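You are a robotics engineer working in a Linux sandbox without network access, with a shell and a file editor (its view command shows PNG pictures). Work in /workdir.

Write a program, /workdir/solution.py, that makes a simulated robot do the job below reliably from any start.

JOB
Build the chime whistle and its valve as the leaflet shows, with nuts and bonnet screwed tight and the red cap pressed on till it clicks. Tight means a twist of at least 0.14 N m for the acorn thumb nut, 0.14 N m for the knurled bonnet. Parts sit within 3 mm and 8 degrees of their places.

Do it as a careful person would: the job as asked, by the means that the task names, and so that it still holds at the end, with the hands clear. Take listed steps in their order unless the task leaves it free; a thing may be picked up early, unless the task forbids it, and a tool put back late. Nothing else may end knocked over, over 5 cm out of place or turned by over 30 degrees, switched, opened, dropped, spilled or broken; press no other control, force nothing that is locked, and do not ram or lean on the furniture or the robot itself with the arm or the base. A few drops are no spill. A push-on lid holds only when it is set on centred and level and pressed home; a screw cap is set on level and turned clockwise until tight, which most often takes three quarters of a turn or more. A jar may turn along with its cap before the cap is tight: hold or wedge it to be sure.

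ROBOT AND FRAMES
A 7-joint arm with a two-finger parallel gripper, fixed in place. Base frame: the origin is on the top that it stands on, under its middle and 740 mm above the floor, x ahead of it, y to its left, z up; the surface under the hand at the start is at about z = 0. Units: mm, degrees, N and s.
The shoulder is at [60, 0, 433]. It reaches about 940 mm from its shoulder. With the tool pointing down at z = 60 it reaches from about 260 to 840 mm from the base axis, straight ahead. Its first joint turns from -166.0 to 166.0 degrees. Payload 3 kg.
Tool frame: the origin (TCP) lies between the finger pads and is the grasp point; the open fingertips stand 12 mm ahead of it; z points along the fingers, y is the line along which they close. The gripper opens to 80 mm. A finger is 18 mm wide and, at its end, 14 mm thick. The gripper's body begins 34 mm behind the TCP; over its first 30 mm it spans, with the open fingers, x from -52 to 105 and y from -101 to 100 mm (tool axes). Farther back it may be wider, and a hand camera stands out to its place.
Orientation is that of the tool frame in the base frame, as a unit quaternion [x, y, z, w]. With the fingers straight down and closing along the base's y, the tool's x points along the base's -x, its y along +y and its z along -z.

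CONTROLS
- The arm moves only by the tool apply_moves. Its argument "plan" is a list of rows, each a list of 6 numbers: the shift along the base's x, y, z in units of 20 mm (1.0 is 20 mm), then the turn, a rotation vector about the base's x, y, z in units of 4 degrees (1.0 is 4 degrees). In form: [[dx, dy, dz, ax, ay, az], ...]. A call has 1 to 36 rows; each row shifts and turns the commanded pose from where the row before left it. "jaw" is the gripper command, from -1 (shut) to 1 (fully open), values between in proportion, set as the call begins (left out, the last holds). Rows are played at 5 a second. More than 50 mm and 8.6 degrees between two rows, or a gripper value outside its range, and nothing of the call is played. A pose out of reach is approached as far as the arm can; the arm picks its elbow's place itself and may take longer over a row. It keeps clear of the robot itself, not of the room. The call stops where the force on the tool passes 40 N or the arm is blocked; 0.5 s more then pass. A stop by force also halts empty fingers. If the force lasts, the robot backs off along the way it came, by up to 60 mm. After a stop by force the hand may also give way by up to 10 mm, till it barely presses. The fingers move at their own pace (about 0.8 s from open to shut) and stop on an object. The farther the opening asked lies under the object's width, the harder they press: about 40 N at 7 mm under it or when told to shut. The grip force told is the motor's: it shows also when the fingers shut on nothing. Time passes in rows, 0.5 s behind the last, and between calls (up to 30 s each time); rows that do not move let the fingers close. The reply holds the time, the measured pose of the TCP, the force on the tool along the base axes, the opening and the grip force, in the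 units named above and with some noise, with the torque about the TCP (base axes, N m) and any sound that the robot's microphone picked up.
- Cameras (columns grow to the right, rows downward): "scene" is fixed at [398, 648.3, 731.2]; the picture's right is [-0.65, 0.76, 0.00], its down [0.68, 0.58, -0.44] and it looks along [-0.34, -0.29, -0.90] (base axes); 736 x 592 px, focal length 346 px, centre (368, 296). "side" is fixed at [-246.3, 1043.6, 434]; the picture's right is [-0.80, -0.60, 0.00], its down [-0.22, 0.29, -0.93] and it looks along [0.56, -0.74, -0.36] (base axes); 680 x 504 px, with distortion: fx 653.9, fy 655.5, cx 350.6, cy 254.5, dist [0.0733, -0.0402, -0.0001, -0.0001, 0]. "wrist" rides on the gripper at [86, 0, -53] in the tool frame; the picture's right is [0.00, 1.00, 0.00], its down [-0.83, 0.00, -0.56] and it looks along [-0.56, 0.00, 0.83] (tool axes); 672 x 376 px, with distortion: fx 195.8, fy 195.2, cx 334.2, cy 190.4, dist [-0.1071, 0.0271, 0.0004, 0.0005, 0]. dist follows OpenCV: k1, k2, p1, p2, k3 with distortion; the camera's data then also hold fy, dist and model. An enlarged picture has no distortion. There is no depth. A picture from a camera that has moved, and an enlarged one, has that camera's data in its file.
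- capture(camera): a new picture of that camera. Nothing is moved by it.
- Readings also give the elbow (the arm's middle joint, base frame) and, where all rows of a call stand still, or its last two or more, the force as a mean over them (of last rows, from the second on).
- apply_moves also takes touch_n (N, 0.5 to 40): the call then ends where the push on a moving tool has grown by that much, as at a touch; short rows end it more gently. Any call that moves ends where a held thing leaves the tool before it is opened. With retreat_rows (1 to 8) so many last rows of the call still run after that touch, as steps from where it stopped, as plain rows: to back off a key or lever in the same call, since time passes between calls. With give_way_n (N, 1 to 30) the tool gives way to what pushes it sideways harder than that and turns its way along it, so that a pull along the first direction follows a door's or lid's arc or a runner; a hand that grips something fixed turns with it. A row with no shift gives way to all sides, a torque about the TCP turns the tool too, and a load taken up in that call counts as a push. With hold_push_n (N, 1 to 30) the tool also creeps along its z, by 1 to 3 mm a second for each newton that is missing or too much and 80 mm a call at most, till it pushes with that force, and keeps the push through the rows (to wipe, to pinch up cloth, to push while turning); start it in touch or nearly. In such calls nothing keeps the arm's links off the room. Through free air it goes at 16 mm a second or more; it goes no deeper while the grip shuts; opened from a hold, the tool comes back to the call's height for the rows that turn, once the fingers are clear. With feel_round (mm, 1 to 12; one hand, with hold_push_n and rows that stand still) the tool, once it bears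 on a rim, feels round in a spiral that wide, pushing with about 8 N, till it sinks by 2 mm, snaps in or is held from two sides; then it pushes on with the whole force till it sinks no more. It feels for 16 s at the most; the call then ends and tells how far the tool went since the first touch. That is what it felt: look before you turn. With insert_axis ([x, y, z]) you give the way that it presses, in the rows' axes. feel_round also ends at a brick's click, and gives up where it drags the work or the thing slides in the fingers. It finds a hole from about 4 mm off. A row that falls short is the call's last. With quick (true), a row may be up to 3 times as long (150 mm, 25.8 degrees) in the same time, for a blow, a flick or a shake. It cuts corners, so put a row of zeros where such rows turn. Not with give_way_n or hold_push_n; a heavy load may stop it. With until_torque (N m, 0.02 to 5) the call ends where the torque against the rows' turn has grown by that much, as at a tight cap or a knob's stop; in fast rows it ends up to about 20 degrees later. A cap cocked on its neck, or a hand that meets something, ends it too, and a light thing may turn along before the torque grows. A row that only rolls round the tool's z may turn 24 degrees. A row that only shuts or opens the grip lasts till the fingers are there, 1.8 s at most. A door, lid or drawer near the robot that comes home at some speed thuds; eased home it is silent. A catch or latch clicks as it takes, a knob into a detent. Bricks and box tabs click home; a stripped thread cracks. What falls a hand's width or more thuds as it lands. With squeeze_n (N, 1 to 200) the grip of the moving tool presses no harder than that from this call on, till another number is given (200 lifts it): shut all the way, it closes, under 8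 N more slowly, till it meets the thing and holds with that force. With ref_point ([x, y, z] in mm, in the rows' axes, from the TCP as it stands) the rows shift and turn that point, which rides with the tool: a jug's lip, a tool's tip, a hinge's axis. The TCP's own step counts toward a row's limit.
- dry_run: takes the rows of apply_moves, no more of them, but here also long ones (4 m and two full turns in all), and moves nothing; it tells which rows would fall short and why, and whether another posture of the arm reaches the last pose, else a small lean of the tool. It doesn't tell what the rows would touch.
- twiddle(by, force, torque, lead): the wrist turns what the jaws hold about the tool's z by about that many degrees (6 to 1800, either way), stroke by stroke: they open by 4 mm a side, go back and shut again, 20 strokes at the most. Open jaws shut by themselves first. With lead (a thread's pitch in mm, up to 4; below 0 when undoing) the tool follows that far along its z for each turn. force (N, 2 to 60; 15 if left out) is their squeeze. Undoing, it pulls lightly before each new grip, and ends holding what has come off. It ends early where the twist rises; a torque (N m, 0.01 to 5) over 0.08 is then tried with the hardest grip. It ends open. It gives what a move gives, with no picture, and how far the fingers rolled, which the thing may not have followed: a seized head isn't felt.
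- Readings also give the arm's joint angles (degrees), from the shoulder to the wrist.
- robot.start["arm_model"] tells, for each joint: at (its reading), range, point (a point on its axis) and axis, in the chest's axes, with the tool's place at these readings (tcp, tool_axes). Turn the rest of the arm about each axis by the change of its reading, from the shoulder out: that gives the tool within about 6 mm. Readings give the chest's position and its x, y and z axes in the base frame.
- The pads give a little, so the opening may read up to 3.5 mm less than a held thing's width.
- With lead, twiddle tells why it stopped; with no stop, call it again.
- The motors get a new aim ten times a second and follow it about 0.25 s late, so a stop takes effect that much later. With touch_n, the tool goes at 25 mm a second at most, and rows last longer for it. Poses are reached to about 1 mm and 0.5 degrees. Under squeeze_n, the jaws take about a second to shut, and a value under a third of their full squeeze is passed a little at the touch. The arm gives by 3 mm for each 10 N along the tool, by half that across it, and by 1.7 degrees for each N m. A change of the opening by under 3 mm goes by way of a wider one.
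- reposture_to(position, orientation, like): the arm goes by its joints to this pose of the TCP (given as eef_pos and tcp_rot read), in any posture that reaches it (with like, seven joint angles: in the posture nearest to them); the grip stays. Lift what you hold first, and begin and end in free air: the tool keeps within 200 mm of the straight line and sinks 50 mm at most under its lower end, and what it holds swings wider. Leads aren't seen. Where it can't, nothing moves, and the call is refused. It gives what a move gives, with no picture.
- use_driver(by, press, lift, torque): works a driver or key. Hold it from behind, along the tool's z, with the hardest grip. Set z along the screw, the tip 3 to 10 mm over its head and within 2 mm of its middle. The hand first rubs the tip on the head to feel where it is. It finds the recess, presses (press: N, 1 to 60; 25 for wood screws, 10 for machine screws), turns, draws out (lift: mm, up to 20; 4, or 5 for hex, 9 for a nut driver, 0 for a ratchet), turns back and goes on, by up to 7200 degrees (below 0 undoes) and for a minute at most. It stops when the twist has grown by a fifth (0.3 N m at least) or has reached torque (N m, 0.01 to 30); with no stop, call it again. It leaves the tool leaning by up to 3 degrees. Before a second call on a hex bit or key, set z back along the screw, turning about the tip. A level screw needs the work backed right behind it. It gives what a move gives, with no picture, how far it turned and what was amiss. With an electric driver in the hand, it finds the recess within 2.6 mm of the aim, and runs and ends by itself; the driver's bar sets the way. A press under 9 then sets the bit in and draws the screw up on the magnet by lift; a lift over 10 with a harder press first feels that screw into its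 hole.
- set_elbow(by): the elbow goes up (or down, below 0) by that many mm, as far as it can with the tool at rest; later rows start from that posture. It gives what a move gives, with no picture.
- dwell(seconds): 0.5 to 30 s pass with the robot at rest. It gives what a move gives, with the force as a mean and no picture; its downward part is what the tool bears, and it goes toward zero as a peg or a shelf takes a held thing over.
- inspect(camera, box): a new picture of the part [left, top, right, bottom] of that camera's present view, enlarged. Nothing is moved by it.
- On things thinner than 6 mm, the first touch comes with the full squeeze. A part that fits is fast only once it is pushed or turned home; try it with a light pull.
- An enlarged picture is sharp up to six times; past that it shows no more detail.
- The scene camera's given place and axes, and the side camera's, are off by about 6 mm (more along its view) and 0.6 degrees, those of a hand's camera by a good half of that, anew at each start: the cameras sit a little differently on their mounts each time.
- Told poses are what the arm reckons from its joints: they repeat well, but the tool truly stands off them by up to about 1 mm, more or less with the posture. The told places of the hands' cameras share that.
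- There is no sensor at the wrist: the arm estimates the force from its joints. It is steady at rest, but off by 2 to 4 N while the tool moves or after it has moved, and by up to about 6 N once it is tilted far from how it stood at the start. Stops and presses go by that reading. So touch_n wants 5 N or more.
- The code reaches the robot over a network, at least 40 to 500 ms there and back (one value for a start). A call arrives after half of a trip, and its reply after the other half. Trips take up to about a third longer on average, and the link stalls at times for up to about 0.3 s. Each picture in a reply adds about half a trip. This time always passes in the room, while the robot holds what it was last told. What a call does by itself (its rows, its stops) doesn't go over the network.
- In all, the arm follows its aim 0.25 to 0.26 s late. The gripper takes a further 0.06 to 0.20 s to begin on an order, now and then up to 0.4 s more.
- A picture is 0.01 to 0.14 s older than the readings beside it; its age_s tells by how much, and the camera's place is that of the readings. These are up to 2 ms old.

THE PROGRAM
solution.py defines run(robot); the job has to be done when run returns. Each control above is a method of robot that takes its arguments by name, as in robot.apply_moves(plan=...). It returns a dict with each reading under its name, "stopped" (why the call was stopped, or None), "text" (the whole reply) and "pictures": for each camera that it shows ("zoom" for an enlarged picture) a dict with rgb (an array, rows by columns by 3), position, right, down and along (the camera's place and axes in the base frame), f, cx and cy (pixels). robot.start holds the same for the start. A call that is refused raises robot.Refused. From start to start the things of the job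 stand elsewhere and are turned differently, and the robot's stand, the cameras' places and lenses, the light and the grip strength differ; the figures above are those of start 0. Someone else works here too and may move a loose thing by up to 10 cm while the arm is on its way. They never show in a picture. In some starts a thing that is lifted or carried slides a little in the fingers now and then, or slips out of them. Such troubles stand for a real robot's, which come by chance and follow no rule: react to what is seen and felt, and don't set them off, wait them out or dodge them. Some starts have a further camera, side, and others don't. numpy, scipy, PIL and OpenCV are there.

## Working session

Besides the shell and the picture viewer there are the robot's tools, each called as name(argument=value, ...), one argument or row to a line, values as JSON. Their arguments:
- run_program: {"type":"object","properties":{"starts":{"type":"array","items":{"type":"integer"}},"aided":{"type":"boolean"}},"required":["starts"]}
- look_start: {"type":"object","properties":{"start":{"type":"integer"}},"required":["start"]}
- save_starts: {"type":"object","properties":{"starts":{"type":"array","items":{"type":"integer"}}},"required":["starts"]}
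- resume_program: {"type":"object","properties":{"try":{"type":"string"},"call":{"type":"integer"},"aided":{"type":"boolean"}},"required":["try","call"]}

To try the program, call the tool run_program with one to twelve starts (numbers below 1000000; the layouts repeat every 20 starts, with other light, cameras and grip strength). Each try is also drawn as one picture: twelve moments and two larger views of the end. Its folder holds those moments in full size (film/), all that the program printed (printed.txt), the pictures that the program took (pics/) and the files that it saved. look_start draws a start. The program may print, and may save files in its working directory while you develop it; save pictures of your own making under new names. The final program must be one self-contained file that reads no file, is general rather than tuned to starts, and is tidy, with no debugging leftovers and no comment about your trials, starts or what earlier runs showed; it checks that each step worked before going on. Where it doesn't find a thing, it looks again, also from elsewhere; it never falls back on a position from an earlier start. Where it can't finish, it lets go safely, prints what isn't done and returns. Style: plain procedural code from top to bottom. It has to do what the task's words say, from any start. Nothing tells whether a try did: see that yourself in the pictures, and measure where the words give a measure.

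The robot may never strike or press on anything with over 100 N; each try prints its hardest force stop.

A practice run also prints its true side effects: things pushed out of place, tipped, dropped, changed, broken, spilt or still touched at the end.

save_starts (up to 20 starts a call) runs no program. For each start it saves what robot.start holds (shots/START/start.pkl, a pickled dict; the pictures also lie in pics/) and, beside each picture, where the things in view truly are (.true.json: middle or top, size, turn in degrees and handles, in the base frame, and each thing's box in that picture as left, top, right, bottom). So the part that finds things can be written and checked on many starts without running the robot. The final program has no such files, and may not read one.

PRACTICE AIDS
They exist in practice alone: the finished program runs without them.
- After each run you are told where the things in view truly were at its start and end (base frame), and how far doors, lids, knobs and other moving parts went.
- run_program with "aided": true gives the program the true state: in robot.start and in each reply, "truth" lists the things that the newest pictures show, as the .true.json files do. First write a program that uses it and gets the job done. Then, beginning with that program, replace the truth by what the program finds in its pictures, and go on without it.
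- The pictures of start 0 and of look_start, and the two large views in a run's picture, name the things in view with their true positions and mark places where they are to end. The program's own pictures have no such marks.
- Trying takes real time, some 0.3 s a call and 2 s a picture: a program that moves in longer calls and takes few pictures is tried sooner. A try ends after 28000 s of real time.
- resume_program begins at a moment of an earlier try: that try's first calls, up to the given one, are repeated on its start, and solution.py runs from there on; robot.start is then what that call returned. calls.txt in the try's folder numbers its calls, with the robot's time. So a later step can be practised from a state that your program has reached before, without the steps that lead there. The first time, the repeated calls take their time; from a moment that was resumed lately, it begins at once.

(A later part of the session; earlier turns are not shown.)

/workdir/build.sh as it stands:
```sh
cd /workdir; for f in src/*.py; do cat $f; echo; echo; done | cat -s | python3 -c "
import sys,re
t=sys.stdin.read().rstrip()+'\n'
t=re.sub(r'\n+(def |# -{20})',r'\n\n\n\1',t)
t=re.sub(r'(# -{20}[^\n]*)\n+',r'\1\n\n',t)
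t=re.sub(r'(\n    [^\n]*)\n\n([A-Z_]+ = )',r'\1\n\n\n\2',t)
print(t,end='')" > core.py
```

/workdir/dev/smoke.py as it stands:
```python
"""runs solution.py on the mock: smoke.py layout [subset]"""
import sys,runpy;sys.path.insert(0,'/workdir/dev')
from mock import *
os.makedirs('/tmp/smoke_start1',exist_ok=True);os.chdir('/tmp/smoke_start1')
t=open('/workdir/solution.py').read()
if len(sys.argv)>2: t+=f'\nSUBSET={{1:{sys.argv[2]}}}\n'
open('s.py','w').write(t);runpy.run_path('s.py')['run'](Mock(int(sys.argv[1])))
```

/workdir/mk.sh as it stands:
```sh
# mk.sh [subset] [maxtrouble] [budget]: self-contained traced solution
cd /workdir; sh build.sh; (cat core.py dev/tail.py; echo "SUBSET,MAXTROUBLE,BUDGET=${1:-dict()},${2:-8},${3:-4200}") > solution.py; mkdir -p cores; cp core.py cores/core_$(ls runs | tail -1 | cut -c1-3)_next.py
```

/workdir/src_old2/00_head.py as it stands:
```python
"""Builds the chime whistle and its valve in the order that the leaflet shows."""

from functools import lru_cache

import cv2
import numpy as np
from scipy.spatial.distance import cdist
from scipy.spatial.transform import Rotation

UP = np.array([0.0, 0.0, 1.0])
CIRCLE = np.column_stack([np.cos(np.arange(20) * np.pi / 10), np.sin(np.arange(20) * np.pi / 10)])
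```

```bash
cd /workdir; cat src/00_head.py src/10_shapes.py src/12_fixtures.py src/15_hand.py
```

```text
"""Builds the chime whistle and its valve in the order that the leaflet shows."""

from functools import lru_cache, reduce

import cv2
import numpy as np
from scipy.spatial.distance import cdist
from scipy.spatial.transform import Rotation

UP = np.array([0.0, 0.0, 1.0])
CIRCLE = np.column_stack([np.cos(np.arange(20) * np.pi / 10), np.sin(np.arange(20) * np.pi / 10)])
# ---------------------------------------------------------------- the kit

def turned(profile, pieces, colour, filled=0.9, crisp=1.0, rests=(90,), sway=0.7, ribbed=0.0, seam=-1, **more):
    """A lathe-turned part. The profile runs (radius, height) from the foot up the outside and back
    down the inside; pieces are the height ranges in which the outside is convex, and rests the
    tilts of its axis when it lies on its side."""
    profile = np.array(profile, float)
    along = np.roll(profile, -1, 0) - profile
    normal = np.column_stack([along[:, 1], -along[:, 0]]) / np.linalg.norm(along, axis=1)[:, None]
    radius, height = profile.max(0)
    solid = np.zeros((int(height * 10) + 3, int(radius * 10) + 3), np.uint8)
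    cv2.fillPoly(solid, [np.rint(profile * 10 + [0, 1]).astype(np.int32)], 1)
    solid = cv2.erode(solid, np.ones((3, 3), np.uint8))
    outside = profile[:np.flatnonzero(profile[:, 1] == height)[0] + 1]
    rings = []
    for low, high, widest in pieces:
        ring = outside[(outside[:, 1] >= low) & (outside[:, 1] <= high) & (outside[:, 0] <= widest)]
        rings.append(np.vstack([np.column_stack([r * CIRCLE, np.full(len(CIRCLE), h)]) for r, h in ring]))
    sharp = ((normal * np.roll(normal, 1, 0)).sum(1) < 0.8) | (profile[:, 1] == seam)
    skin = [a + (b - a) * share for a, b in zip(outside, outside[1:])
            for share in np.linspace(0, 1, int(np.linalg.norm(b - a) / 6) + 1, endpoint=False)] + [outside[-1]]
    skin = np.array([(r * x, r * y, h) for r, h in skin for x, y in CIRCLE[::1 if r > 7 else 2]])
    return dict(profile=profile, normal=normal, sharp=sharp & (profile[:, 0] > 0.5), solid=solid, rings=rings, skin=skin,
                radius=radius, height=height, colour=colour, filled=filled, crisp=crisp, rests=rests, sway=sway, ribbed=ribbed, **more)


def chamber(r):
    profile = [(3.5, 0), (8, 0), (8, 2), (4 + 0.52 * r, 6.6), (r, 11.5), (r, 21), (r - 2, 21), (r - 2, 12), (3.5, 12)]
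    return turned(profile, [(0, 21, r)], 'brass', kind='chamber', grips=[(h, 2 * r) for h in (16.5, 13, 9)],
                  rests=[93 - np.degrees(np.arctan2(r - 8, 11.5))], sway=6)


def spindle(r, h):
    profile = [(3.5, 0), (6.5, 0), (6.5, 6.5), (r, 6.5), (r, 9.5), (6.5, 9.5), (6.5, h), (3.5, h)]
    return turned(profile, [(0, h, 6.5), (6.5, 9.5, r)], 'brass', kind='spindle', grips=[(h - 12, 13), (h - 24, 13)],
                  rests=[90 + np.degrees(np.arctan2(r - 6.5, h - 9.5))], low_grips=[(22, 13)])


def bell(r, h):
    profile = [(r - 1.5, 0), (r, 0), (r, h - 7.5), (r + 0.4, h - 6.5), (r - 0.2, h - 5.5), (r - 0.3, h - 3), (r - 1.3, h - 1.2),
               (r - 3, h - 0.3), (r - 5, h), (3.5, h), (3.5, h - 3), (r - 1.5, h - 3)]
    return turned(profile, [(0, h, r + 1)], 'brass', kind='bell', grips=[(z, 2 * r) for z in (h - 15, h - 24, 14)])


SHAPES = {
    'small chamber': chamber(13), 'middle chamber': chamber(16), 'large chamber': chamber(19),
    'small spindle': spindle(10.5, 57), 'middle spindle': spindle(13.5, 70), 'large spindle': spindle(16.5, 84),
    'small bell': bell(13, 45), 'middle bell': bell(16, 58), 'large bell': bell(19, 72),
    'nut': turned([(3.3, 0), (10.1, 0), (10.1, 10), (9, 11), (5.5, 11), (3.6, 13), (5.2, 14.8), (6, 17), (5.6, 19.5),
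                   (3.8, 22.3), (0.6, 25), (0, 25), (0, 10), (3.3, 10)],
                  [(0, 11, 11), (13, 25, 7)], 'brass', kind='nut', grips=[(6, 20.2), (8, 20.2), (10.3, 20.2)], rests=[117, 90], sway=3,
                  top_grip=(18, 12)),
    'spring': turned([(4.6, 0), (5.65, 0), (5.65, 29.5), (4.6, 29.5)], [(0, 30, 6)], 'steel', 0.7, kind='spring', grips=[(24, 11.5)],
                     ribbed=0.25, low_grips=[(15, 11.5), (6, 11.5)]),
    'plunger': turned([(0, 0), (2, 0), (3.7, 1.7), (3.7, 8.8), (6.4, 8.8), (6.4, 16.3), (5.2, 17.5), (3, 17.5), (3, 43), (2, 44), (0, 44)],
                      [(0, 8.8, 4), (8.8, 17.5, 7), (17.5, 44, 3)], 'steel', 0.35, 0.8, kind='plunger', grips=[(33, 6), (13, 12.6)], rests=[97], ribbed=-0.3),
    'bonnet': turned([(9.2, 0), (13, 0), (13, 30), (10.5, 33), (3.5, 33), (3.5, 24), (9.2, 24)],
                     [(0, 33, 13)], 'brass', kind='bonnet', grips=[(25, 26), (29, 26), (12, 26)]),
    'cap': turned([(4.7, 0), (11, 0), (11, 9), (10.8, 11.3), (9.8, 13), (7.7, 14.2), (5, 14.8), (0.1, 15), (0, 15), (0, 9), (3, 9), (3, 1.7)],
                  [(0, 15, 11)], 'red', seam=9, kind='cap', grips=[(7, 22), (10, 22), (4, 22)], sway=6),
}
SIZES = ('small', 'middle', 'large')
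STUDS = {'small': (-92.0, 0, 113.0), 'middle': (-36.0, 0, 126.4), 'large': (26.0, 0, 140.0)}
VALVE = np.array([92.0, 0, 64.0])
PLATE = np.array([(-124.5, -44.6, 0), (124.5, 44.6, 11.7)])
BAR = np.array([(-111.8, -13.2, 11.7), (109.3, 13.2, 31.8)])
FITTINGS = [(turned([(0, 0), (3, 0), (3, z - 34), (1.6, z - 32), (0, z - 32)], [(0, z, 3)], 'steel'), np.array([x, 0, 32.0]))
            for x, _, z in STUDS.values()]
FITTINGS.append((turned([(0, 0), (12, 0), (12, 24.5), (9, 24.5), (9, 31), (8, 32), (6.7, 32), (6.7, 12), (0, 12)],
                        [(0, 24.5, 12), (24.5, 32, 9)], 'copper'), VALVE - 32 * UP))
STAND = np.array([(-220, -135, 55), (155, 225, 102)], float)
BOARD = np.array([(-150, -110, 0), (150, 110, 10)], float)
PEGS = np.array([(x, y) for x in (-100, 100) for y in (-72, 0, 72)] + [(0, -55), (0, 55)], float)
LEAFLET = np.array([(0, -212.5, 2), (0, 212.5, 307)], float)
LEAFLET_LEAN = 30.0
EASEL = np.array([[(0, -214, -20), (195, 214, 5)], [(110, -155, 0), (225, 155, 200)]], float)  # its foot and its strut
WALL = 226.0
MAP_STEP = 5.0
MAP = np.dstack(np.meshgrid(np.arange(-500, 1000, MAP_STEP), np.arange(-950, 950, MAP_STEP)))


def step(title, name, onto, bare, entry, inside, home, drop=0.0, push=12, **more):
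    """A step of the leaflet. The part goes onto something of which the top bare mm can be seen. Entry,
    inside and home are heights of its foot: as it meets that, as it is surely on, and as it sits.
    It is pushed on with up to push N and may be let go up to drop mm short of home."""
    over = onto[1] + onto[0]['height'] * UP
    return dict(title=title, name=name, onto=onto, over=over, bare=bare, entry=entry, inside=inside, home=home, drop=drop, push=push, **more)


def leaflet_steps():
    studs = [(size, stud, STUDS[size][2]) for size, stud in zip(SIZES, FITTINGS)]
    steps = [step(f'{size} chamber', f'{size} chamber', stud, 20, tip, tip - 8, 31.8, 66) for size, stud, tip in studs]
    steps += [step(f'{size} spindle', f'{size} spindle', stud, 20, tip, tip - 8, 44.2, 20) for size, stud, tip in studs]
    for size, stud, tip in studs:
        entry = tip + 3 - SHAPES[f'{size} bell']['height']
        steps.append(step(f'{size} bell', f'{size} bell', stud, 10, entry, entry - 5, 61.0, 2))
    for size, stud, tip in studs:
        tight = 61.0 + SHAPES[f'{size} bell']['height']
        steps.append(step(f'nut on the {size} bell', 'nut', stud, 6, tip, tip + 2, tip - 1.5, tight=tight, grip=(15,)))
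    spring, plunger = SHAPES['spring'], SHAPES['plunger']
    return steps + [
        step('spring', 'spring', FITTINGS[3], 8, 64, 56, 44, 10),
        step('plunger', 'plunger', (spring, VALVE - 20.6 * UP), 6, 74, 70, 65.5),
        step('bonnet', 'bonnet', (plunger, VALVE + 2 * UP), 18, 86, 62.7, 60.3, tight=56.5, grip=(27, 30, 33, 35, 37)),
        step('red cap', 'cap', (plunger, VALVE + 2 * UP), 14, 110, 105, 101.5, push=18)]


STEPS = leaflet_steps()
EDGE_CONTRAST = 0.012
HOVER = 65.0
FINE_SPANS = (1.5, 1, 0.7, 0.5, 0.3, 0.25)
FEELERS = np.array([(0, 0, 0), (1.6, 0, 0), (-1.6, 0, 0), (0, 1.3, 0), (0, -1.3, 0), (3.2, 0, 0), (-3.2, 0, 0),
                    (2, 1.5, 0), (-2, -1.5, 0), (2, -1.5, 0), (-2, 1.5, 0)])  # where to feel for a hole: along and across the view
WIDE_SPANS = (5, 3.5, 2.5, 1.7, 1.2, 0.8, 0.5, 0.4)
SQUEEZE = {'nut': 34, 'bonnet': 28}
PITCH, TIGHT = 1.0, 0.14
COLOURS = {'brass': (7, 61), 'red': (7, 33), 'steel': (3, 23)}  # the least and the greatest width of a part's patch
TILE = (174, 35, 494, 215)
CLEAR, SURE, DOUBTFUL = 0.61, 0.55, 0.25  # merits of a fit


def hand_boxes(opening):
    """The hand as boxes in the tool frame: fingers first, then body, camera and wrist."""
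    gap = opening / 2
    boxes = []
    for x, inner, outer, back, front in ((9, 0, 14, -10, 12), (10, 7, 21, -22, -10), (10.5, 12, 26.5, -34, -22)):
        boxes += [((-x, gap + inner, back), (x, gap + outer, front)), ((-x, -gap - outer, back), (x, -gap - inner, front))]
    boxes += [((-21, -102, -70), (21, 102, -34)), ((-32, -104, -128), (32, 104, -62)), ((-53, -18, -88), (-20, 18, -41)),
              ((72, -15, -90), (113, 15, -46)), ((30, -7, -102), (80, 7, -66)), ((-46, -46, -260), (46, 46, -104)),
              ((-32, -90, -148), (32, 0, -104))]
    return np.array(boxes, float)
```

```bash
cd /workdir; sh mk.sh; (timeout 500 python3 dev/smoke.py 6 "[0,3,6,9,12,14,15]" 2>&1 | tail -25)
```

```text
   [seat] small chamber [0.01 0.04] 34.0 0.0 lean 0 turned None
   [seat] small spindle [ 0.07 -0.06] -0.0 0.0 lean 0 turned None
   [seat] small bell [ 0.14 -0.1 ] -0.0 0.0 lean 0 turned None
   [seat] nut on the small bell [-0.16  0.59] -1.8 0.0 lean 0 turned 200.0
   [seat] spring [ 0.07 -0.  ] 10.0 0.0 lean 48 turned None
[231 317s] bonnet: the seat of the bonnet could not be measured
[258 346s] bonnet: the seat of the bonnet could not be measured
[285 379s] bonnet: the seat of the bonnet could not be measured
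[312 408s] bonnet: the seat of the bonnet could not be measured
[339 441s] bonnet: the seat of the bonnet could not be measured
[365 466s] bonnet: the seat of the bonnet could not be measured
[393 500s] bonnet: the seat of the bonnet could not be measured
   [LIMIT] [379.23  95.26 177.  ] [ 35.   5. -16. 167.   9.   9. 112.]
   [LIMIT] [379.23  95.26 182.  ] [ 36.   2. -19. 167.   4.  11. 116.]
[419 527s] bonnet: the seat of the bonnet could not be measured
[419 527s] Stopping: dev: too many tries. Not done: bonnet, red cap.
   [down] bonnet [ 525.24 -224.93   16.5 ] 0
[429 542s] end, real 91 cpu 93
```

```bash
cd /workdir; cat src/60_plan.py
```

```text
# ---------------------------------------------------------------- planning grasps

STANDING_LEANS = (0, 10, -12, 20, -20, 27, -27, 34, -33, 41, 48, 60)
UPTURNED_LEANS = (154, 157, 161, 168, 180, -136, -145)


def crowding(clearance):
    return 3 * np.exp(-clearance / 2.5)


def hold_of(name, lean, grip, aside, ahead):
    """A part in the tool frame, gripped at a height up its axis that lies aside and ahead mm off the TCP."""
    axis, pivot = tool_frame(0, lean)[2], np.array([aside, 0.0, ahead])
    return dict(name=name, axis=axis, foot=pivot - grip[0] * axis, width=grip[1], pivot=pivot)


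def lean_of(hold):
    return np.degrees(np.arctan2(hold['axis'][0], -hold['axis'][2]))


def fits_hand(hold):
    boxes = hand_model(int(np.ceil(hold['width'])))[0]
    gaps = box_distance(surface(hold)[:, None], boxes[:, 0], boxes[:, 1]).min(0)
    return gaps[:2].min() > -0.4 and gaps[2:].min() > 1.5


def upright_frame(hold, azimuth):
    """The tool's orientation that makes a held part stand upright, the camera towards azimuth."""
    R = tool_frame(azimuth, lean_of(hold))
    return spin(np.degrees(np.cross(R @ hold['axis'], UP))) @ R


def hidden_by_hand(view, hold, points):
    p, R, _ = view['tool']
    hidden = behind_hand(view, points)
    return hidden if hold is None else hidden | behind_part(SHAPES[hold['name']], p + R @ hold['foot'], R @ hold['axis'], points, view['p'])


def viewpoint(cell, room, hold, R, step):
    """A place near a step's seat from which the wrist camera sees it past the fingers and the held part."""
    tip = placed(cell['manifold'], step['over'])
    around = tip + corners((-7, -7, -min(10, step['bare'])), (7, 7, 0))
    forwards, above = unit(np.cross(UP, R[:, 1])), tip - R @ hold['foot']
    for up, back in ((22, 0), (22, 18), (38, 0), (25, 40), (50, 20), (30, 65), (60, 45), (25, -30), (50, -40), (80, 0), (90, 50), (90, -50)):
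        p = above + up * UP - back * forwards
        view = dict(camera_at(cell, p, R), tool=(p, R, hold['width']))
        if in_picture(view, project(view, around), 25).all() and not hidden_by_hand(view, hold, around).any():
            load = p + surface(hold) @ R.T
            ray = tip + np.arange(25, 120, 6)[:, None] * unit(view['p'] - tip)
            if min(hand_clearance(room, p, R, 40), cdist(np.vstack([load[::3], ray]), room[1]).min(), block_distance(room, load).min()) > 8:
                return [above + up * UP, p]
    return None


def plan_placing(cell, room, hold, step):
    """The best way to bring a held part down on its seat, or None."""
    opening = hold['width'] + 8
    tip = placed(cell['manifold'], step['over'])
    drops = np.arange(0, step['drop'] + 1, 2)
    stud = hold['foot'] + (step['over'][2] - step['home'] - np.add.outer(drops, np.arange(0, 60, 2)))[..., None] * hold['axis']
    palm = hand_model(int(np.ceil(opening)))[0][6:]
    drops = drops[box_distance(stud[:, :, None], palm[:, 0], palm[:, 1]).min((1, 2)) > 3][:6]
    ways = {}
    for k in range(24):
        azimuth = cell['manifold'][2] + 15 * k - 5
        R = upright_frame(hold, azimuth)
        home = tip * [1, 1, 0] + step['home'] * UP - R @ hold['foot']
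        for drop in drops:
            if hand_clearance(room, home + drop * UP, R, opening) > (0.5 if drop == drops[-1] else 2.5):
                clearance = min(hand_clearance(room, home + (drop + up) * UP, R, opening) for up in (0, 15, 35, 60))
                found = clearance > 0.5 and posture_for(room, home + drop * UP, R, cell['joints'])
                if found:
                    cost = found[1] + crowding(clearance) + drop / 40 + tried_before(cell, home, R)
                    ways[k] = dict(cost=cost, azimuth=azimuth, drop=drop, R=R, home=home, found=found)
                break
    if 'tight' in step:
        for k, way in ways.items():
            clockwise = next(n for n in range(1, 10) if n == 9 or (k - n) % 24 not in ways)
            way['cost'] += 0.3 * (9 - min(clockwise, (LIMITS[6, 1] - way['found'][0][6]) / 15))
    best = None
    for way in sorted(ways.values(), key=lambda way: way['cost']):
        if best and best['cost'] < way['cost'] + 0.5:
            break
        places = viewpoint(cell, room, hold, way['R'], step)
        found = places and posture_for(room, way['home'] + way['drop'] * UP, way['R'], cell['joints'], onward=places)
        high = found and raised(dict(cell, held=hold, opening=hold['width']), room, places[1], way['R'], found[0], 170)
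        if high and (best is None or way['cost'] + found[1] - way['found'][1] < best['cost']):
            best = dict(way, cost=way['cost'] + found[1] - way['found'][1], view=places[1], high=high)
    return best


def tried_before(cell, p, R):
    """A cost for doing again what has not worked."""
    return sum(2.0 for q, S in cell['tried'] if np.linalg.norm(p - q) < 25 and np.trace(R.T @ S) > 2.75)


def grasps(part, makeshift):
    """The ways to take hold of a part, the handiest first: cost, key, hold and the tool's orientation.
    Makeshift ones, by its very top, by its foot or from end to end, will do for moving it only."""
    name, shape, tilt = part['name'], SHAPES[part['name']], angle_between(part['axis'], UP)
    lying = turn(2, heading(part['axis'] if 0.1 < tilt < 179.9 else part['foot'] - SHOULDER)) @ turn(1, tilt)
    leans = STANDING_LEANS if tilt < 8 else UPTURNED_LEANS if tilt > 160 else range(-128 if makeshift else -72, 130, 8)
    spare = [shape.get('top_grip', (shape['height'] - 4, shape['grips'][0][1]))] if tilt < 8 else shape.get('low_grips', [])
    grips = shape['grips'] + spare * makeshift
    found = []
    for lean in leans:
        frames = lying @ tool_frame(np.arange(0, 360, 15), lean)
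        slant, roll = np.degrees(np.arccos(-frames[:, 2, 2].clip(-1, 1))), np.degrees(np.arcsin(np.abs(frames[:, 2, 1]).clip(0, 1)))
        usable = (slant < 66) & (roll < 35)
        corner = [(5.5 * np.sign(lean * (tilt - abs(lean))), 8)] * int(45 < tilt < 135 or makeshift and lean != 0)
        for rank, grip in enumerate(grips):
            for aside, ahead in [(0, 0), (0, 3), (0, 6), (0, 8)] + corner:
                hold = hold_of(name, lean, grip, aside, ahead)
                if usable.any() and fits_hand(hold):
                    cost = abs(lean) / (25 if lean > 0 else 15) + (slant / 35) ** 2 + (roll / 18) ** 2 + 0.4 * rank + (ahead / 7) ** 2
                    cost += abs(aside) / 4 + 0.15 * abs(lean - 154) * (tilt > 160 and lean > 0)
                    found += [(c, (lean, grip, aside, ahead), hold, R) for c, R in zip(cost[usable], frames[usable])]
    if makeshift and abs(tilt - 90) < 12 and shape['height'] < 62:
        for side in (90, -90):
            for R in lying @ turn(1, -90) @ tool_frame(side, np.array([0, 12, -12, 24, -24, 33, -33, 42, 50])):
                for ahead in np.arange(0, shape['radius'] + 4, 4):
                    axis = part['axis'] @ R
                    hold = dict(name=name, axis=axis, foot=ahead * UP - axis * shape['height'] / 2, width=shape['height'], pivot=ahead * UP)
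                    cost = 7 + 3 * R[2, 2] + (ahead / 9) ** 2 + 3 * (shape['kind'] == 'bell')
                    found += [(cost, (side, 'ends', 0, ahead), hold, R)] * int(fits_hand(hold))
    return sorted(found, key=lambda grasp: grasp[0])


def askew(part):
    """Last resorts, as grasps gives them: the hand comes down aslant or to one side of the part, and the
    closing fingers pull it straight. The hold tells under 'open' how the part lies until then."""
    found, variants = [], {}
    for cost, key, hold, R in grasps(part, True):
        if key[1] == 'ends' or key not in variants:
            variants[key] = []
            about = UP @ R if key[1] == 'ends' else np.cross(hold['axis'], [0, 1, 0])
            for skew in (0, 14, -14, 27, -27) if key[3] not in (3, 4, 6) else ():
                twist = spin(skew * about)
                skewed = dict(hold, axis=twist @ hold['axis'], foot=hold['pivot'] + twist @ (hold['foot'] - hold['pivot']))
                points = surface(skewed)
                half = np.abs(points[(np.abs(points[:, 0]) < 13) & (points[:, 2] > -30), 1]).max()
                for side in (0, 0.5, -0.5, 1, -1)[skew == 0:5 if half < 28 else 1]:
                    shifted = dict(skewed, foot=skewed['foot'] + [0, side * (36 - half), 0], width=2 * (half + abs(side) * (36 - half)))
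                    if shifted['width'] < 73 and fits_hand(shifted):
                        variants[key].append((abs(skew) / 10 + 1.5 * abs(side), dict(hold, open=shifted), twist.T))
        found += [(cost + extra, key, other, R @ twist) for extra, other, twist in variants[key]]
    return sorted(found, key=lambda grasp: grasp[0])


def best_grasp(cell, room, part, step, candidates):
    """The best of some grasps that there is room for, or None."""
    best, placings = None, {}
    for base, key, hold, R in candidates:
        if best and base > 0.4 * best['cost'] + 0.6 * best['base'] - 0.2:
            break
        before = hold.get('open', hold)
        p = part['foot'] - R @ before['foot']
        if placings.get(key, True) is None or not within_reach(p, R):
            continue
        way = unit(UP - R[:, 2]) if R[2, 2] > -0.9 else UP
        for spare in (16, 8) if before['width'] <= 64 else (8,):
            opening = before['width'] + spare
            clearance = hand_clearance(room, p, R, opening)
            if not -5 < clearance < 3:
                break
        cost = base + crowding(clearance) + (16 - spare) / 16 + tried_before(cell, p, R)
        if clearance < 0.6 or (best and cost > best['cost']):
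            continue
        if min(hand_clearance(room, p + d * way, R, opening) for d in (12, 30, HOVER)) < 0.6:
            continue
        high = posture_for(room, p, R, cell['joints'], onward=[p + HOVER * way])
        if not high:
            continue
        ray = np.linspace(middle(part), p + HOVER * way + R @ cell['mount'][0], 16)[2:]
        cost += high[1] + 2 * ramp(min(cdist(ray, room[1]).min(), block_distance(room, ray).min() + 6), 16, 4)
        way_out = not (best and cost > best['cost']) and freed(dict(cell, held=hold, opening=hold['width']), room, p + HOVER * way, R, high[0], 110)
        if not way_out:
            continue
        cost += 2 * (way_out[0] is None)
        if key not in placings:
            placings[key] = plan_placing(cell, room, hold, step) if step else dict(cost=0)
        if placings[key] and (best is None or cost + placings[key]['cost'] < best['cost']):
            best = dict(cost=cost + placings[key]['cost'], base=base, hold=hold, key=key, p=p, R=R, way=way, opening=opening, posture=high[0])
    return best


def plan_pick(cell, part, step, anyhow=False):
    """The best grasp of a loose part, or None. With a step, the grasp also lets it be put on its seat."""
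    rooms = [room_of(cell, part)] + [room_of(cell, part, pegs=False)] * int(ground_under(cell, middle(part)) > 0)
    for kind in [lambda: grasps(part, step is None)] + [lambda: askew(part)] * anyhow:
        for room in rooms:
            if plan := best_grasp(cell, room, part, step, kind()):
                return plan
    return None


def plan_setting_down(cell, tilt):
    """Where and how to put the held part down on free ground, its axis at tilt from upright; or None."""
    hold, room = cell['held'], room_of(cell)
    spots = MAP[::5, ::5][cv2.erode(cell['table'], disc(49))[::5, ::5] > 0]
    spots = np.array([np.append(spot, ground_under(cell, np.append(spot, 0))) for spot in spots[np.abs(np.linalg.norm(spots - SHOULDER[:2], axis=1) - 470) < 170]])
    free = np.minimum(cdist(spots[:, :2], room[1][::3, :2]).min(1), block_distance(room, spots + 70 * UP) + 60 * (block_distance(room, spots + 70 * UP) > 58))
    for board in cell['boards']:
        free = np.minimum(free, 2 * np.abs(box_distance(relative(board, spots)[:, :2], *BOARD[:, :2])))
    tool_tilt = min(((lean_of(hold) + side * tilt + 180) % 360 - 180 for side in (1, -1)), key=lambda angle: abs(angle - 12))
    tool_tilt *= abs(hold['axis'][1]) < 0.7
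    ways = []
    for spot in spots[np.argsort(np.linalg.norm(spots - cell['p'], axis=1) / 8 - np.minimum(free, 110))[:12]]:
        for azimuth in range(0, 360, 30):
            R = tool_frame(azimuth, tool_tilt)
            p = resting(hold['name'], spot, R @ hold['axis'], spot[2])['foot'] - R @ hold['foot']
            fall = next((up for up in range(0, 30, 2) if hand_clearance(room, p + up * UP, R, hold['width'] + 10) > 0.6), None)
            high = fall is not None and posture_for(room, p + fall * UP, R, cell['joints'], onward=[p + (fall + HOVER) * UP])
            if high:
                ways.append(dict(cost=high[1] + fall / 2 + tried_before(cell, p, R), p=p + fall * UP, R=R, posture=high[0], spot=spot))
        if len(ways) > 5:
            break
    return min(ways, key=lambda way: way['cost'], default=None)


def swung(p, R, centre, angle):
    """A tool pose turned clockwise about the vertical line through a centre."""
    return centre + turn(2, -angle) @ (p - centre), turn(2, -angle) @ R


def turning_room(room, p, R, centre, opening, posture, way):
    """How far the hand can turn about a vertical line, clockwise (way 1) or back (-1), and its posture then."""
    for angle in range(5, 330, 5):
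        q, S = swung(p, R, centre, way * angle)
        after = posture + np.eye(7)[6] * 5 * way if R[2, 2] < -0.9995 else posture_after(room, posture, q, S)
        if after is None or not LIMITS[6, 0] + 6 < after[6] < LIMITS[6, 1] - 6 or hand_clearance(room, q, S, opening) < 2:
            break
        posture = after
    return angle - 5, posture


def plan_strokes(cell, step):
    """The hand's pose at the start of the longest screwing stroke that there is room for, or None."""
    room, opening, best = room_of(cell), SHAPES[step['name']]['grips'][0][1] + 7, None
    for tilt in (0, -8, -13, -18, 15, 30):
        for height in step['grip']:
            centre = placed(cell['manifold'], step['over'] * [1, 1, 0] + (step['tight'] + height) * UP)
            for azimuth in (heading(centre - SHOULDER) + 180, cell['manifold'][2], cell['manifold'][2] + 180):
                R = tool_frame(azimuth, tilt)
                p = centre - 6 * UP - 6 * R[:, 2]
                high = hand_clearance(room, p, R, opening) > 2 and posture_for(room, p, R, cell['joints'], onward=[p + 50 * UP])
                low = posture_after(room, high[0], p, R) if high else None
                if low is None:
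                    continue
                (ahead, _), (back, posture) = (turning_room(room, p, R, centre, opening, low, way) for way in (1, -1))
                p, R = swung(p, R, centre, -back)
                worth = (ahead + back) * (1 - abs(tilt) / 80) * (1 - (height - step['grip'][0]) / 50) / (1 + tried_before(cell, p, R) / 10)
                posture = posture_after(room, posture, p + 50 * UP, R)
                if posture is not None and (best is None or worth > best['worth']):
                    best = dict(worth=worth, span=ahead + back, pose=(p, R), centre=centre, posture=posture, opening=opening)
                if best and best['worth'] > 240:
                    return best
        if best and best['span'] > 90:
            break
    return best
```

```bash
cd /workdir; cat src/65_take.py src/90_run.py
```

```text
# ---------------------------------------------------------------- taking a part

def rise(cell, height=120):
    """Lifts the hand straight up, slowly at first, until nothing of it hangs below height or the arm gets cramped."""
    p, R = cell['aim']
    slide(cell, p + 20 * UP, R, speed=50, rest=0)
    ups = np.arange(max(height - lowest(cell, p, R), 25), 24, -15)
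    slide(cell, p + next((up for up in ups if track(cell['joints'], p + up * UP, R) is not None), 25) * UP, rest=2)


def look_for(cell, name, spot):
    """Searches for a part that is not where it was: first round a spot, then all over the table."""
    away = np.linalg.norm(MAP - spot[:2], axis=2)
    search(cell, [name], np.exp(-(away / 120) ** 2) + 0.15 * np.exp(-away / 250), 4)
    if missing(cell, [name]) and not any(part['name'] == name and part['merit'] > SURE - 0.15 for part in cell['loose']):
        rise(cell, 250)
        search(cell, [name], specks(cell, look_around(cell, (-70, 0, 70), 350)) + 0.1 * np.exp(-away / 250), 9)


def sharpen(flat, part):
    """Fits a resting part once more, by its edges alone and from starts all round it."""
    ground = surface(part)[:, 2].min()
    starts = [(size * np.append(way, 0), 0) for size, ways in ((0, CIRCLE[:1]), (2.5, CIRCLE[::3])) for way in ways]
    starts += [start for way in (-5, 5) for start in ((np.zeros(3), way), (way * part['axis'] * [1, 1, 0], 0)) if part['axis'][2] < 0.99]
    fits = [fit_resting(flat, part['name'], middle(part) * [1, 1, 0] + shift, turn(2, angle) @ part['axis'], ground, FINE_SPANS) for shift, angle in starts]
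    return max(fits, key=lambda fit: fit[1] - 0.01 * np.linalg.norm(middle(fit[0]) - middle(part)))[0]


def reconcile(part):
    """Fits a part in whatever pose to its pictures from several sides, since it may lean on something."""
    def rated(axis, prior, spans):
        start = dict(part, axis=axis, foot=middle(part) - axis * SHAPES[part['name']]['height'] / 2)
        fit, support = fit_part(part['views'], start, prior, spans)
        return dict(fit, merit=support * (1 + 0.2 * end_fits(part['views'][-1], fit)))
    axes = [part['axis']] + [axis for tilt in (25, 65, 115, 155) for axis in pointing(np.arange(0, 360, 60), tilt)]
    free = max((rated(axis, [4, 4, 4, 20, 20, 20], WIDE_SPANS) for axis in axes), key=lambda fit: fit['merit'])
    if free['merit'] > max(SURE, rated(part['axis'], [2, 2, 0.5, 1, 1, 5], WIDE_SPANS[2:])['merit'] + 0.08) and surface(free)[:, 2].min() > -2:
        part.update(free, leaning=True)


def confirm(cell, part):
    """Looks closely at a loose part. Gives it as it is seen now, or None if it is not there."""
    cell['loose'] = [other for other in cell['loose'] if other is not part]
    flat = explain(cell, look_at(cell, surface(part), 20))
    cell['looks'].append((middle(part), flat['view']['p']))
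    if part.get('leaning'):
        expected, support = fit_part([flat['view']], part, [1, 1, 0.5, 2, 2, 2], FINE_SPANS)
        expected.update(likeness=support + 0.2 * (support > SURE), seen=0)
    else:
        fits = [settle(cell, flat, part['name'], part['axis'], middle(part) * [1, 1, 0], spans) for spans in ((3, 2) + FINE_SPANS[:5], FINE_SPANS[1:5])]
        expected = max(fits, key=lambda fit: fit['likeness'])
    if expected['likeness'] > SURE + 0.15:
        found = [dict(expected, merit=expected['likeness'])]
    else:
        found = [new for new in parts_in(cell, flat) if new['seen'] > 0.6]
        found += [dict(expected, merit=expected['likeness'] - 0.05)] * (int(expected['likeness'] > SURE - 0.1 and expected['seen'] > 0.15))
    for new in found:
        merge(cell, new)
    same = [new for new in cell['loose'] if any(new is other for other in found) and new['name'] == part['name'] and new['merit'] > SURE - 0.15]
    seen = min(same, key=lambda new: np.linalg.norm(middle(new) - middle(part)), default=None)
    if seen is None or seen.get('leaning'):
        return seen
    flat['view']['screens'] = platforms(cell)
    if SHAPES[seen['name']]['colour'] == 'steel':
        seen.update(sharpen(flat, seen))
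    seen['views'] = part.get('views', [])[-2:] * int(np.linalg.norm(middle(seen) - middle(part)) < 14) + [flat['view']]
    if len(seen['views']) > 1:
        reconcile(seen)
    return seen


def needs_second_look(cell, part):
    """Whether a part has been seen closely only once, and either fits poorly or may be propped on an edge."""
    gap = min(box_distance(relative(pose, surface(part)), *box).min() for pose, box in platforms(cell))
    propped = gap < 2.5 and part['axis'][2] < 0.99 and surface(part)[:, 2].min() < 1
    return len(part['views']) < 2 and (part['merit'] < CLEAR or propped)


def approach(cell, part, step):
    """Brings the hand over a part and checks that it is as expected. Gives the part and its grasp."""
    for _ in range(5):
        plan = plan_pick(cell, part, step, anyhow=step is None)
        if plan is None:
            return part, None
        cell['tried'].append((plan['p'], plan['R']))
        try:
            travel(cell, plan['p'] + HOVER * plan['way'], plan['R'], plan['posture'], opening=plan['opening'])
        except NoWay:
            continue
        seen = confirm(cell, part)
        unclear = seen is not None and needs_second_look(cell, seen) and stand_over(cell, middle(seen), 180)
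        if unclear:
            seen = confirm(cell, seen)
        if seen is None:
            cell['lost'] = part['name'], middle(part)
            raise Trouble(f"the {part['name']} is not where it was")
        R = spin(np.degrees(np.cross(part['axis'], seen['axis']))) @ plan['R']
        p = seen['foot'] - R @ plan['hold'].get('open', plan['hold'])['foot']
        alike = angle_between(part['axis'], seen['axis']) < 9 and np.linalg.norm(p - plan['p']) < 9
        if alike and not unclear and hand_clearance(room_of(cell, seen, False), p, R, plan['opening']) > 0:
            return seen, dict(plan, p=p, R=R)
        part = seen
        cell['tried'].pop()
    raise Trouble(f"the {part['name']} could not be approached")


def fit_held(view, hold, spans):
    """Fits the held part to a picture, in the tool frame."""
    p, R, _ = view['tool']
    part, support = fit_part([view], dict(hold, foot=p + R @ hold['foot'], axis=R @ hold['axis']), [2, 0.4, 2, 0.2, 2, 0.2], spans, R)
    return dict(hold, foot=(part['foot'] - p) @ R, axis=part['axis'] @ R, support=support)


def find_held(cell, view, expected, pitches):
    """Finds the held part in a picture, though it may have slid in the fingers or pitched about them."""
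    (p, R, _), unmoved = view['tool'], fit_held(view, expected, FINE_SPANS)
    fits = [(unmoved['support'], unmoved)]
    across = unit(np.cross([0, 1, 0], middle(expected) - cell['mount'][0]))
    for pitch in pitches:
        axis = turn(1, pitch) @ expected['axis']
        foot = expected['pivot'] + turn(1, pitch) @ (expected['foot'] - expected['pivot'])
        shift = np.dot(best_shift(view, *outline(SHAPES[expected['name']], p + R @ foot, R @ axis, view['p']), 8) @ R, across)
        for way in (axis, np.cross([0, 1, 0], axis)):
            slid = way * shift / np.copysign(max(abs(np.dot(way, across)), 0.4), np.dot(way, across))
            other = fit_held(view, dict(expected, foot=foot + slid, axis=axis), (2.5, 2) + FINE_SPANS)
            fits.append((other['support'] - 0.05 - abs(pitch) / 250, other))
    return max(fits, key=lambda fit: fit[0])[1]


def take(cell, part, plan):
    """Grips a part, notes how it looks in the fingers, and lifts it."""
    go(cell, plan['p'] + 16 * plan['way'], plan['R'], rest=0)
    slide(cell, plan['p'], speed=25, rest=2, touch_n=10)
    short = np.linalg.norm(cell['p'] - plan['p'])
    if short < 2.5:
        set_jaws(cell, 0)
    cell['loose'] = [other for other in cell['loose'] if other is not part]
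    if short >= 2.5 or not -3.5 < cell['opening'] - plan['hold']['width'] < 1.5:
        set_jaws(cell, plan['opening'])
        slide(cell, cell['p'] + 50 * plan['way'])
        cell['lost'] = part['name'], middle(part)
        raise Trouble(f"the {part['name']} was not gripped")
    foot, axis = plan['p'] + plan['R'] @ plan['hold']['foot'], plan['R'] @ plan['hold']['axis']
    hold = dict(plan['hold'], foot=(foot - cell['p']) @ cell['R'], axis=axis @ cell['R'], gap=cell['opening'])
    view = dict(look_at(cell, surface(dict(part, foot=foot, axis=axis)), 9), screens=platforms(cell))
    hold['look'] = find_held(cell, view, hold, (0,))
    # The camera tells a sideways offset well, and a small one across its line of sight only for a leaning part.
    offset = middle(hold['look']) - middle(hold)
    across = unit(np.cross([0, 1, 0], middle(hold) - cell['mount'][0]))
    level = unit(np.cross([0, 1, 0], UP @ cell['R']))
    if hold['look']['support'] > 0.4:
        hold['foot'] = hold['foot'] + offset * [0, 1, 0]
        if abs(np.dot(across, offset)) > 1.5 and abs(np.dot(across, level)) > 0.45:
            hold['foot'] += level * np.dot(across, offset) / np.dot(across, level)
        elif abs(np.dot(across, hold['axis'])) < 0.5:
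            hold['foot'] += across * np.clip(np.dot(across, offset), -1.5, 1.5)
    cell['held'] = hold
    go(cell, plan['p'] + HOVER * plan['way'], rest=0)


def check_hold(cell):
    """Looks whether the held part has slid in the fingers, and allows for it. Tells by how many mm."""
    hold = cell['held']
    before, view = hold['look'], look_at(cell, carried(cell, cell['p'], cell['R']), 9)
    now = find_held(cell, view, before, ())
    if now['support'] < 0.8 * before['support']:
        now = find_held(cell, view, before, (0, -12, 12, -28, 28))
    if now['support'] < 0.55 * before['support']:
        hold['unsure'] = True
        raise Trouble(f"the {hold['name']} has shifted in the fingers")
    slid = np.abs(surface(now) - surface(before)).max()
    if slid > 0.8:
        hold.update(foot=hold['foot'] + now['foot'] - before['foot'], axis=unit(hold['axis'] + now['axis'] - before['axis']), look=now)
    return slid


def let_go(cell, spare=8):
    hold, cell['held'] = cell['held'], None
    set_jaws(cell, max(hold['width'], cell['opening']) + spare)


def set_down(cell, tilt):
    """Puts the held part down on free ground and finds out how it has come to rest."""
    name, plan = cell['held']['name'], plan_setting_down(cell, tilt)
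    if plan is None:
        raise NoWay(f'no room to put the {name} down')
    cell['tried'].append((plan['p'], plan['R']))
    travel(cell, plan['p'] + HOVER * UP, plan['R'], plan['posture'], rest=0)
    go(cell, plan['p'] + 15 * UP, plan['R'], rest=0)
    slide(cell, plan['p'], speed=25, touch_n=8)
    let_go(cell, 10)
    rise(cell)
    cell['lost'] = name, plan['spot']


def lay_aside(cell, part):
    """Moves a part to free ground; one that stands on its head is laid on its side. Tells whether it could."""
    part, plan = approach(cell, part, None)
    if plan is not None:
        take(cell, part, plan)
        tilt = angle_between(part['axis'], UP)
        set_down(cell, 90 if tilt > 160 else tilt)
    return plan is not None


def hemmed_in(cell, part):
    """Whether a part close to the manifold would be out of the hand's reach by the time that its turn comes."""
    due = max(k for k, step in enumerate(STEPS) if step['name'] == part['name'])
    if len(cell['built']) >= min(due, 9) or part['merit'] <= SURE or box_distance(relative(cell['manifold'], middle(part)), *BAR) > 220:
        return False
    if 'hemmed in' not in part:
        upright = part['axis'][2] > 0.99
        built = [dict(name=step['name'], axis=UP, foot=step['over'] * [1, 1, 0] + [0, side * upright, step['home']]) for step in STEPS[:due] for side in (-4, 4)]
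        loose = [other for other in cell['loose'] if any(step['name'] == other['name'] for step in STEPS[due:])]
        part['hemmed in'] = plan_pick(dict(cell, built=built, loose=loose), part, None if upright else STEPS[due]) is None
    return part['hemmed in']


def fetch(cell, step):
    """Takes a step's part so that it can be put on, or else moves a part that is badly placed."""
    name = step['name']
    for part in cell['loose']:
        if hemmed_in(cell, part) and lay_aside(cell, part):
            return
    candidates = [part for part in cell['loose'] if part['name'] == name]
    if not candidates:
        cell['lost'] = name, placed(cell['manifold'], np.zeros(3))
        raise Trouble(f'the {name} is not in sight')
    candidates.sort(key=lambda part: min(part['merit'], SURE + 0.1) + 0.1 * part['axis'][2] - np.linalg.norm(part['foot'] - cell['p']) / 1e4)
    for part in [other for other in candidates[::-1] if other['merit'] > SURE] or candidates[-1:]:
        part, plan = approach(cell, part, step)
        if plan is not None:
            return take(cell, part, plan)
    nearby = sorted(cell['loose'], key=lambda other: np.linalg.norm(middle(other) - middle(part)))
    if not any(lay_aside(cell, other) for other in nearby[:4] if np.linalg.norm(middle(other) - middle(part)) < 130):
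        part['merit'], cell['lost'] = SURE - 0.18, (name, middle(part))
        raise Trouble(f'the {name} cannot be taken')
# ---------------------------------------------------------------- the job

def recover(cell, step):
    """Gets the hand clear after a setback, and finds a part that has gone astray."""
    if cell['held'] is None and 1.5 < cell['opening'] < 45 and cell['gripping']:
        set_jaws(cell, cell['opening'] + 7, squeeze_n=200)
    if lowest(cell, cell['p'], cell['R']) < 160:
        rise(cell, 170)
    hold = cell['held']
    if hold is not None and (hold.get('unsure') or hold['name'] != step['name']):
        hold['unsure'] = True
        set_down(cell, 0 if abs(lean_of(hold)) < 35 else SHAPES[hold['name']]['rests'][0])
    if cell['lost'] is not None:
        (name, spot), cell['lost'] = cell['lost'], None
        set_jaws(cell, 80)
        at_seat = name == step['name'] and np.linalg.norm((spot - placed(cell['manifold'], step['over']))[:2]) < 25
        if at_seat and stand_over(cell, placed(cell['manifold'], step['over']), 260):
            track_manifold(cell)
            if any(seated(cell, step, step[height]) for height in ('home', 'tight') if height in step):
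                return enter_built(cell, step, step['home'])
        look_for(cell, name, spot)


def carry_out(cell, step):
    """Does one step of the leaflet, trying again after a setback."""
    cell['tried'], cell['clicked'] = [], False
    for attempt in range(20):
        try:
            if attempt:
                recover(cell, step)
            if not any(part['step'] == step['title'] for part in cell['built']):
                if cell['held'] is None:
                    fetch(cell, step)
                if cell['held'] is None:
                    continue
                put_on(cell, step)
            if 'tight' in step:
                tighten(cell, step)
            if step['name'] == 'cap' and not cell['clicked']:
                press_home(cell, step)
            return
        except SETBACKS as trouble:
            print(f"{step['title']}: {trouble}")
    raise Trouble(f"the {step['title']} could not be fitted")


def stand_clear(cell):
    """Puts down whatever is still held and leaves the hand open, well above the work."""
    for _ in range(3):
        try:
            if cell['held'] is None and cell['gripping']:
                set_jaws(cell, cell['opening'] + 7, squeeze_n=200)
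            rise(cell, 200)
            if cell['held'] is not None:
                cell['held']['unsure'] = True
                set_down(cell, 0 if abs(lean_of(cell['held'])) < 35 else SHAPES[cell['held']['name']]['rests'][0])
            return set_jaws(cell, 80)
        except SETBACKS as trouble:
            print(f'While standing clear: {trouble}')


def new_cell(robot):
    """All that the program knows about the robot and its surroundings."""
    cell = dict(robot=robot, error=np.zeros(6), manifold=None, wall=None, leaflet=None, boards=[],
                loose=[], built=[], held=None, lost=None, looks=[], tried=[], clicked=False)
    note(cell, robot.start)
    view = cell['lens'] = as_view(robot.start['pictures']['wrist'])
    cell['mount'] = (view['told_p'] - cell['p']) @ cell['R'], view['told_R'] @ cell['R']
    return cell


def survey(cell):
    """Finds the big things and the parts, trying again after a setback."""
    for _ in range(3):
        try:
            return search(cell, list(SHAPES), specks(cell, survey_furniture(cell)), 10)
        except SETBACKS as trouble:
            print(f'While surveying: {trouble}')
            rise(cell, 300)
    raise Trouble('the table could not be surveyed')


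def run(robot):
    cell, steps = new_cell(robot), list(STEPS)
    try:
        survey(cell)
        while steps:
            carry_out(cell, steps[0])
            print(f"{steps.pop(0)['title']}: done")
    except SETBACKS as trouble:
        print(f"Stopping: {trouble}. Not done: {', '.join(step['title'] for step in steps)}.")
    stand_clear(cell)
```

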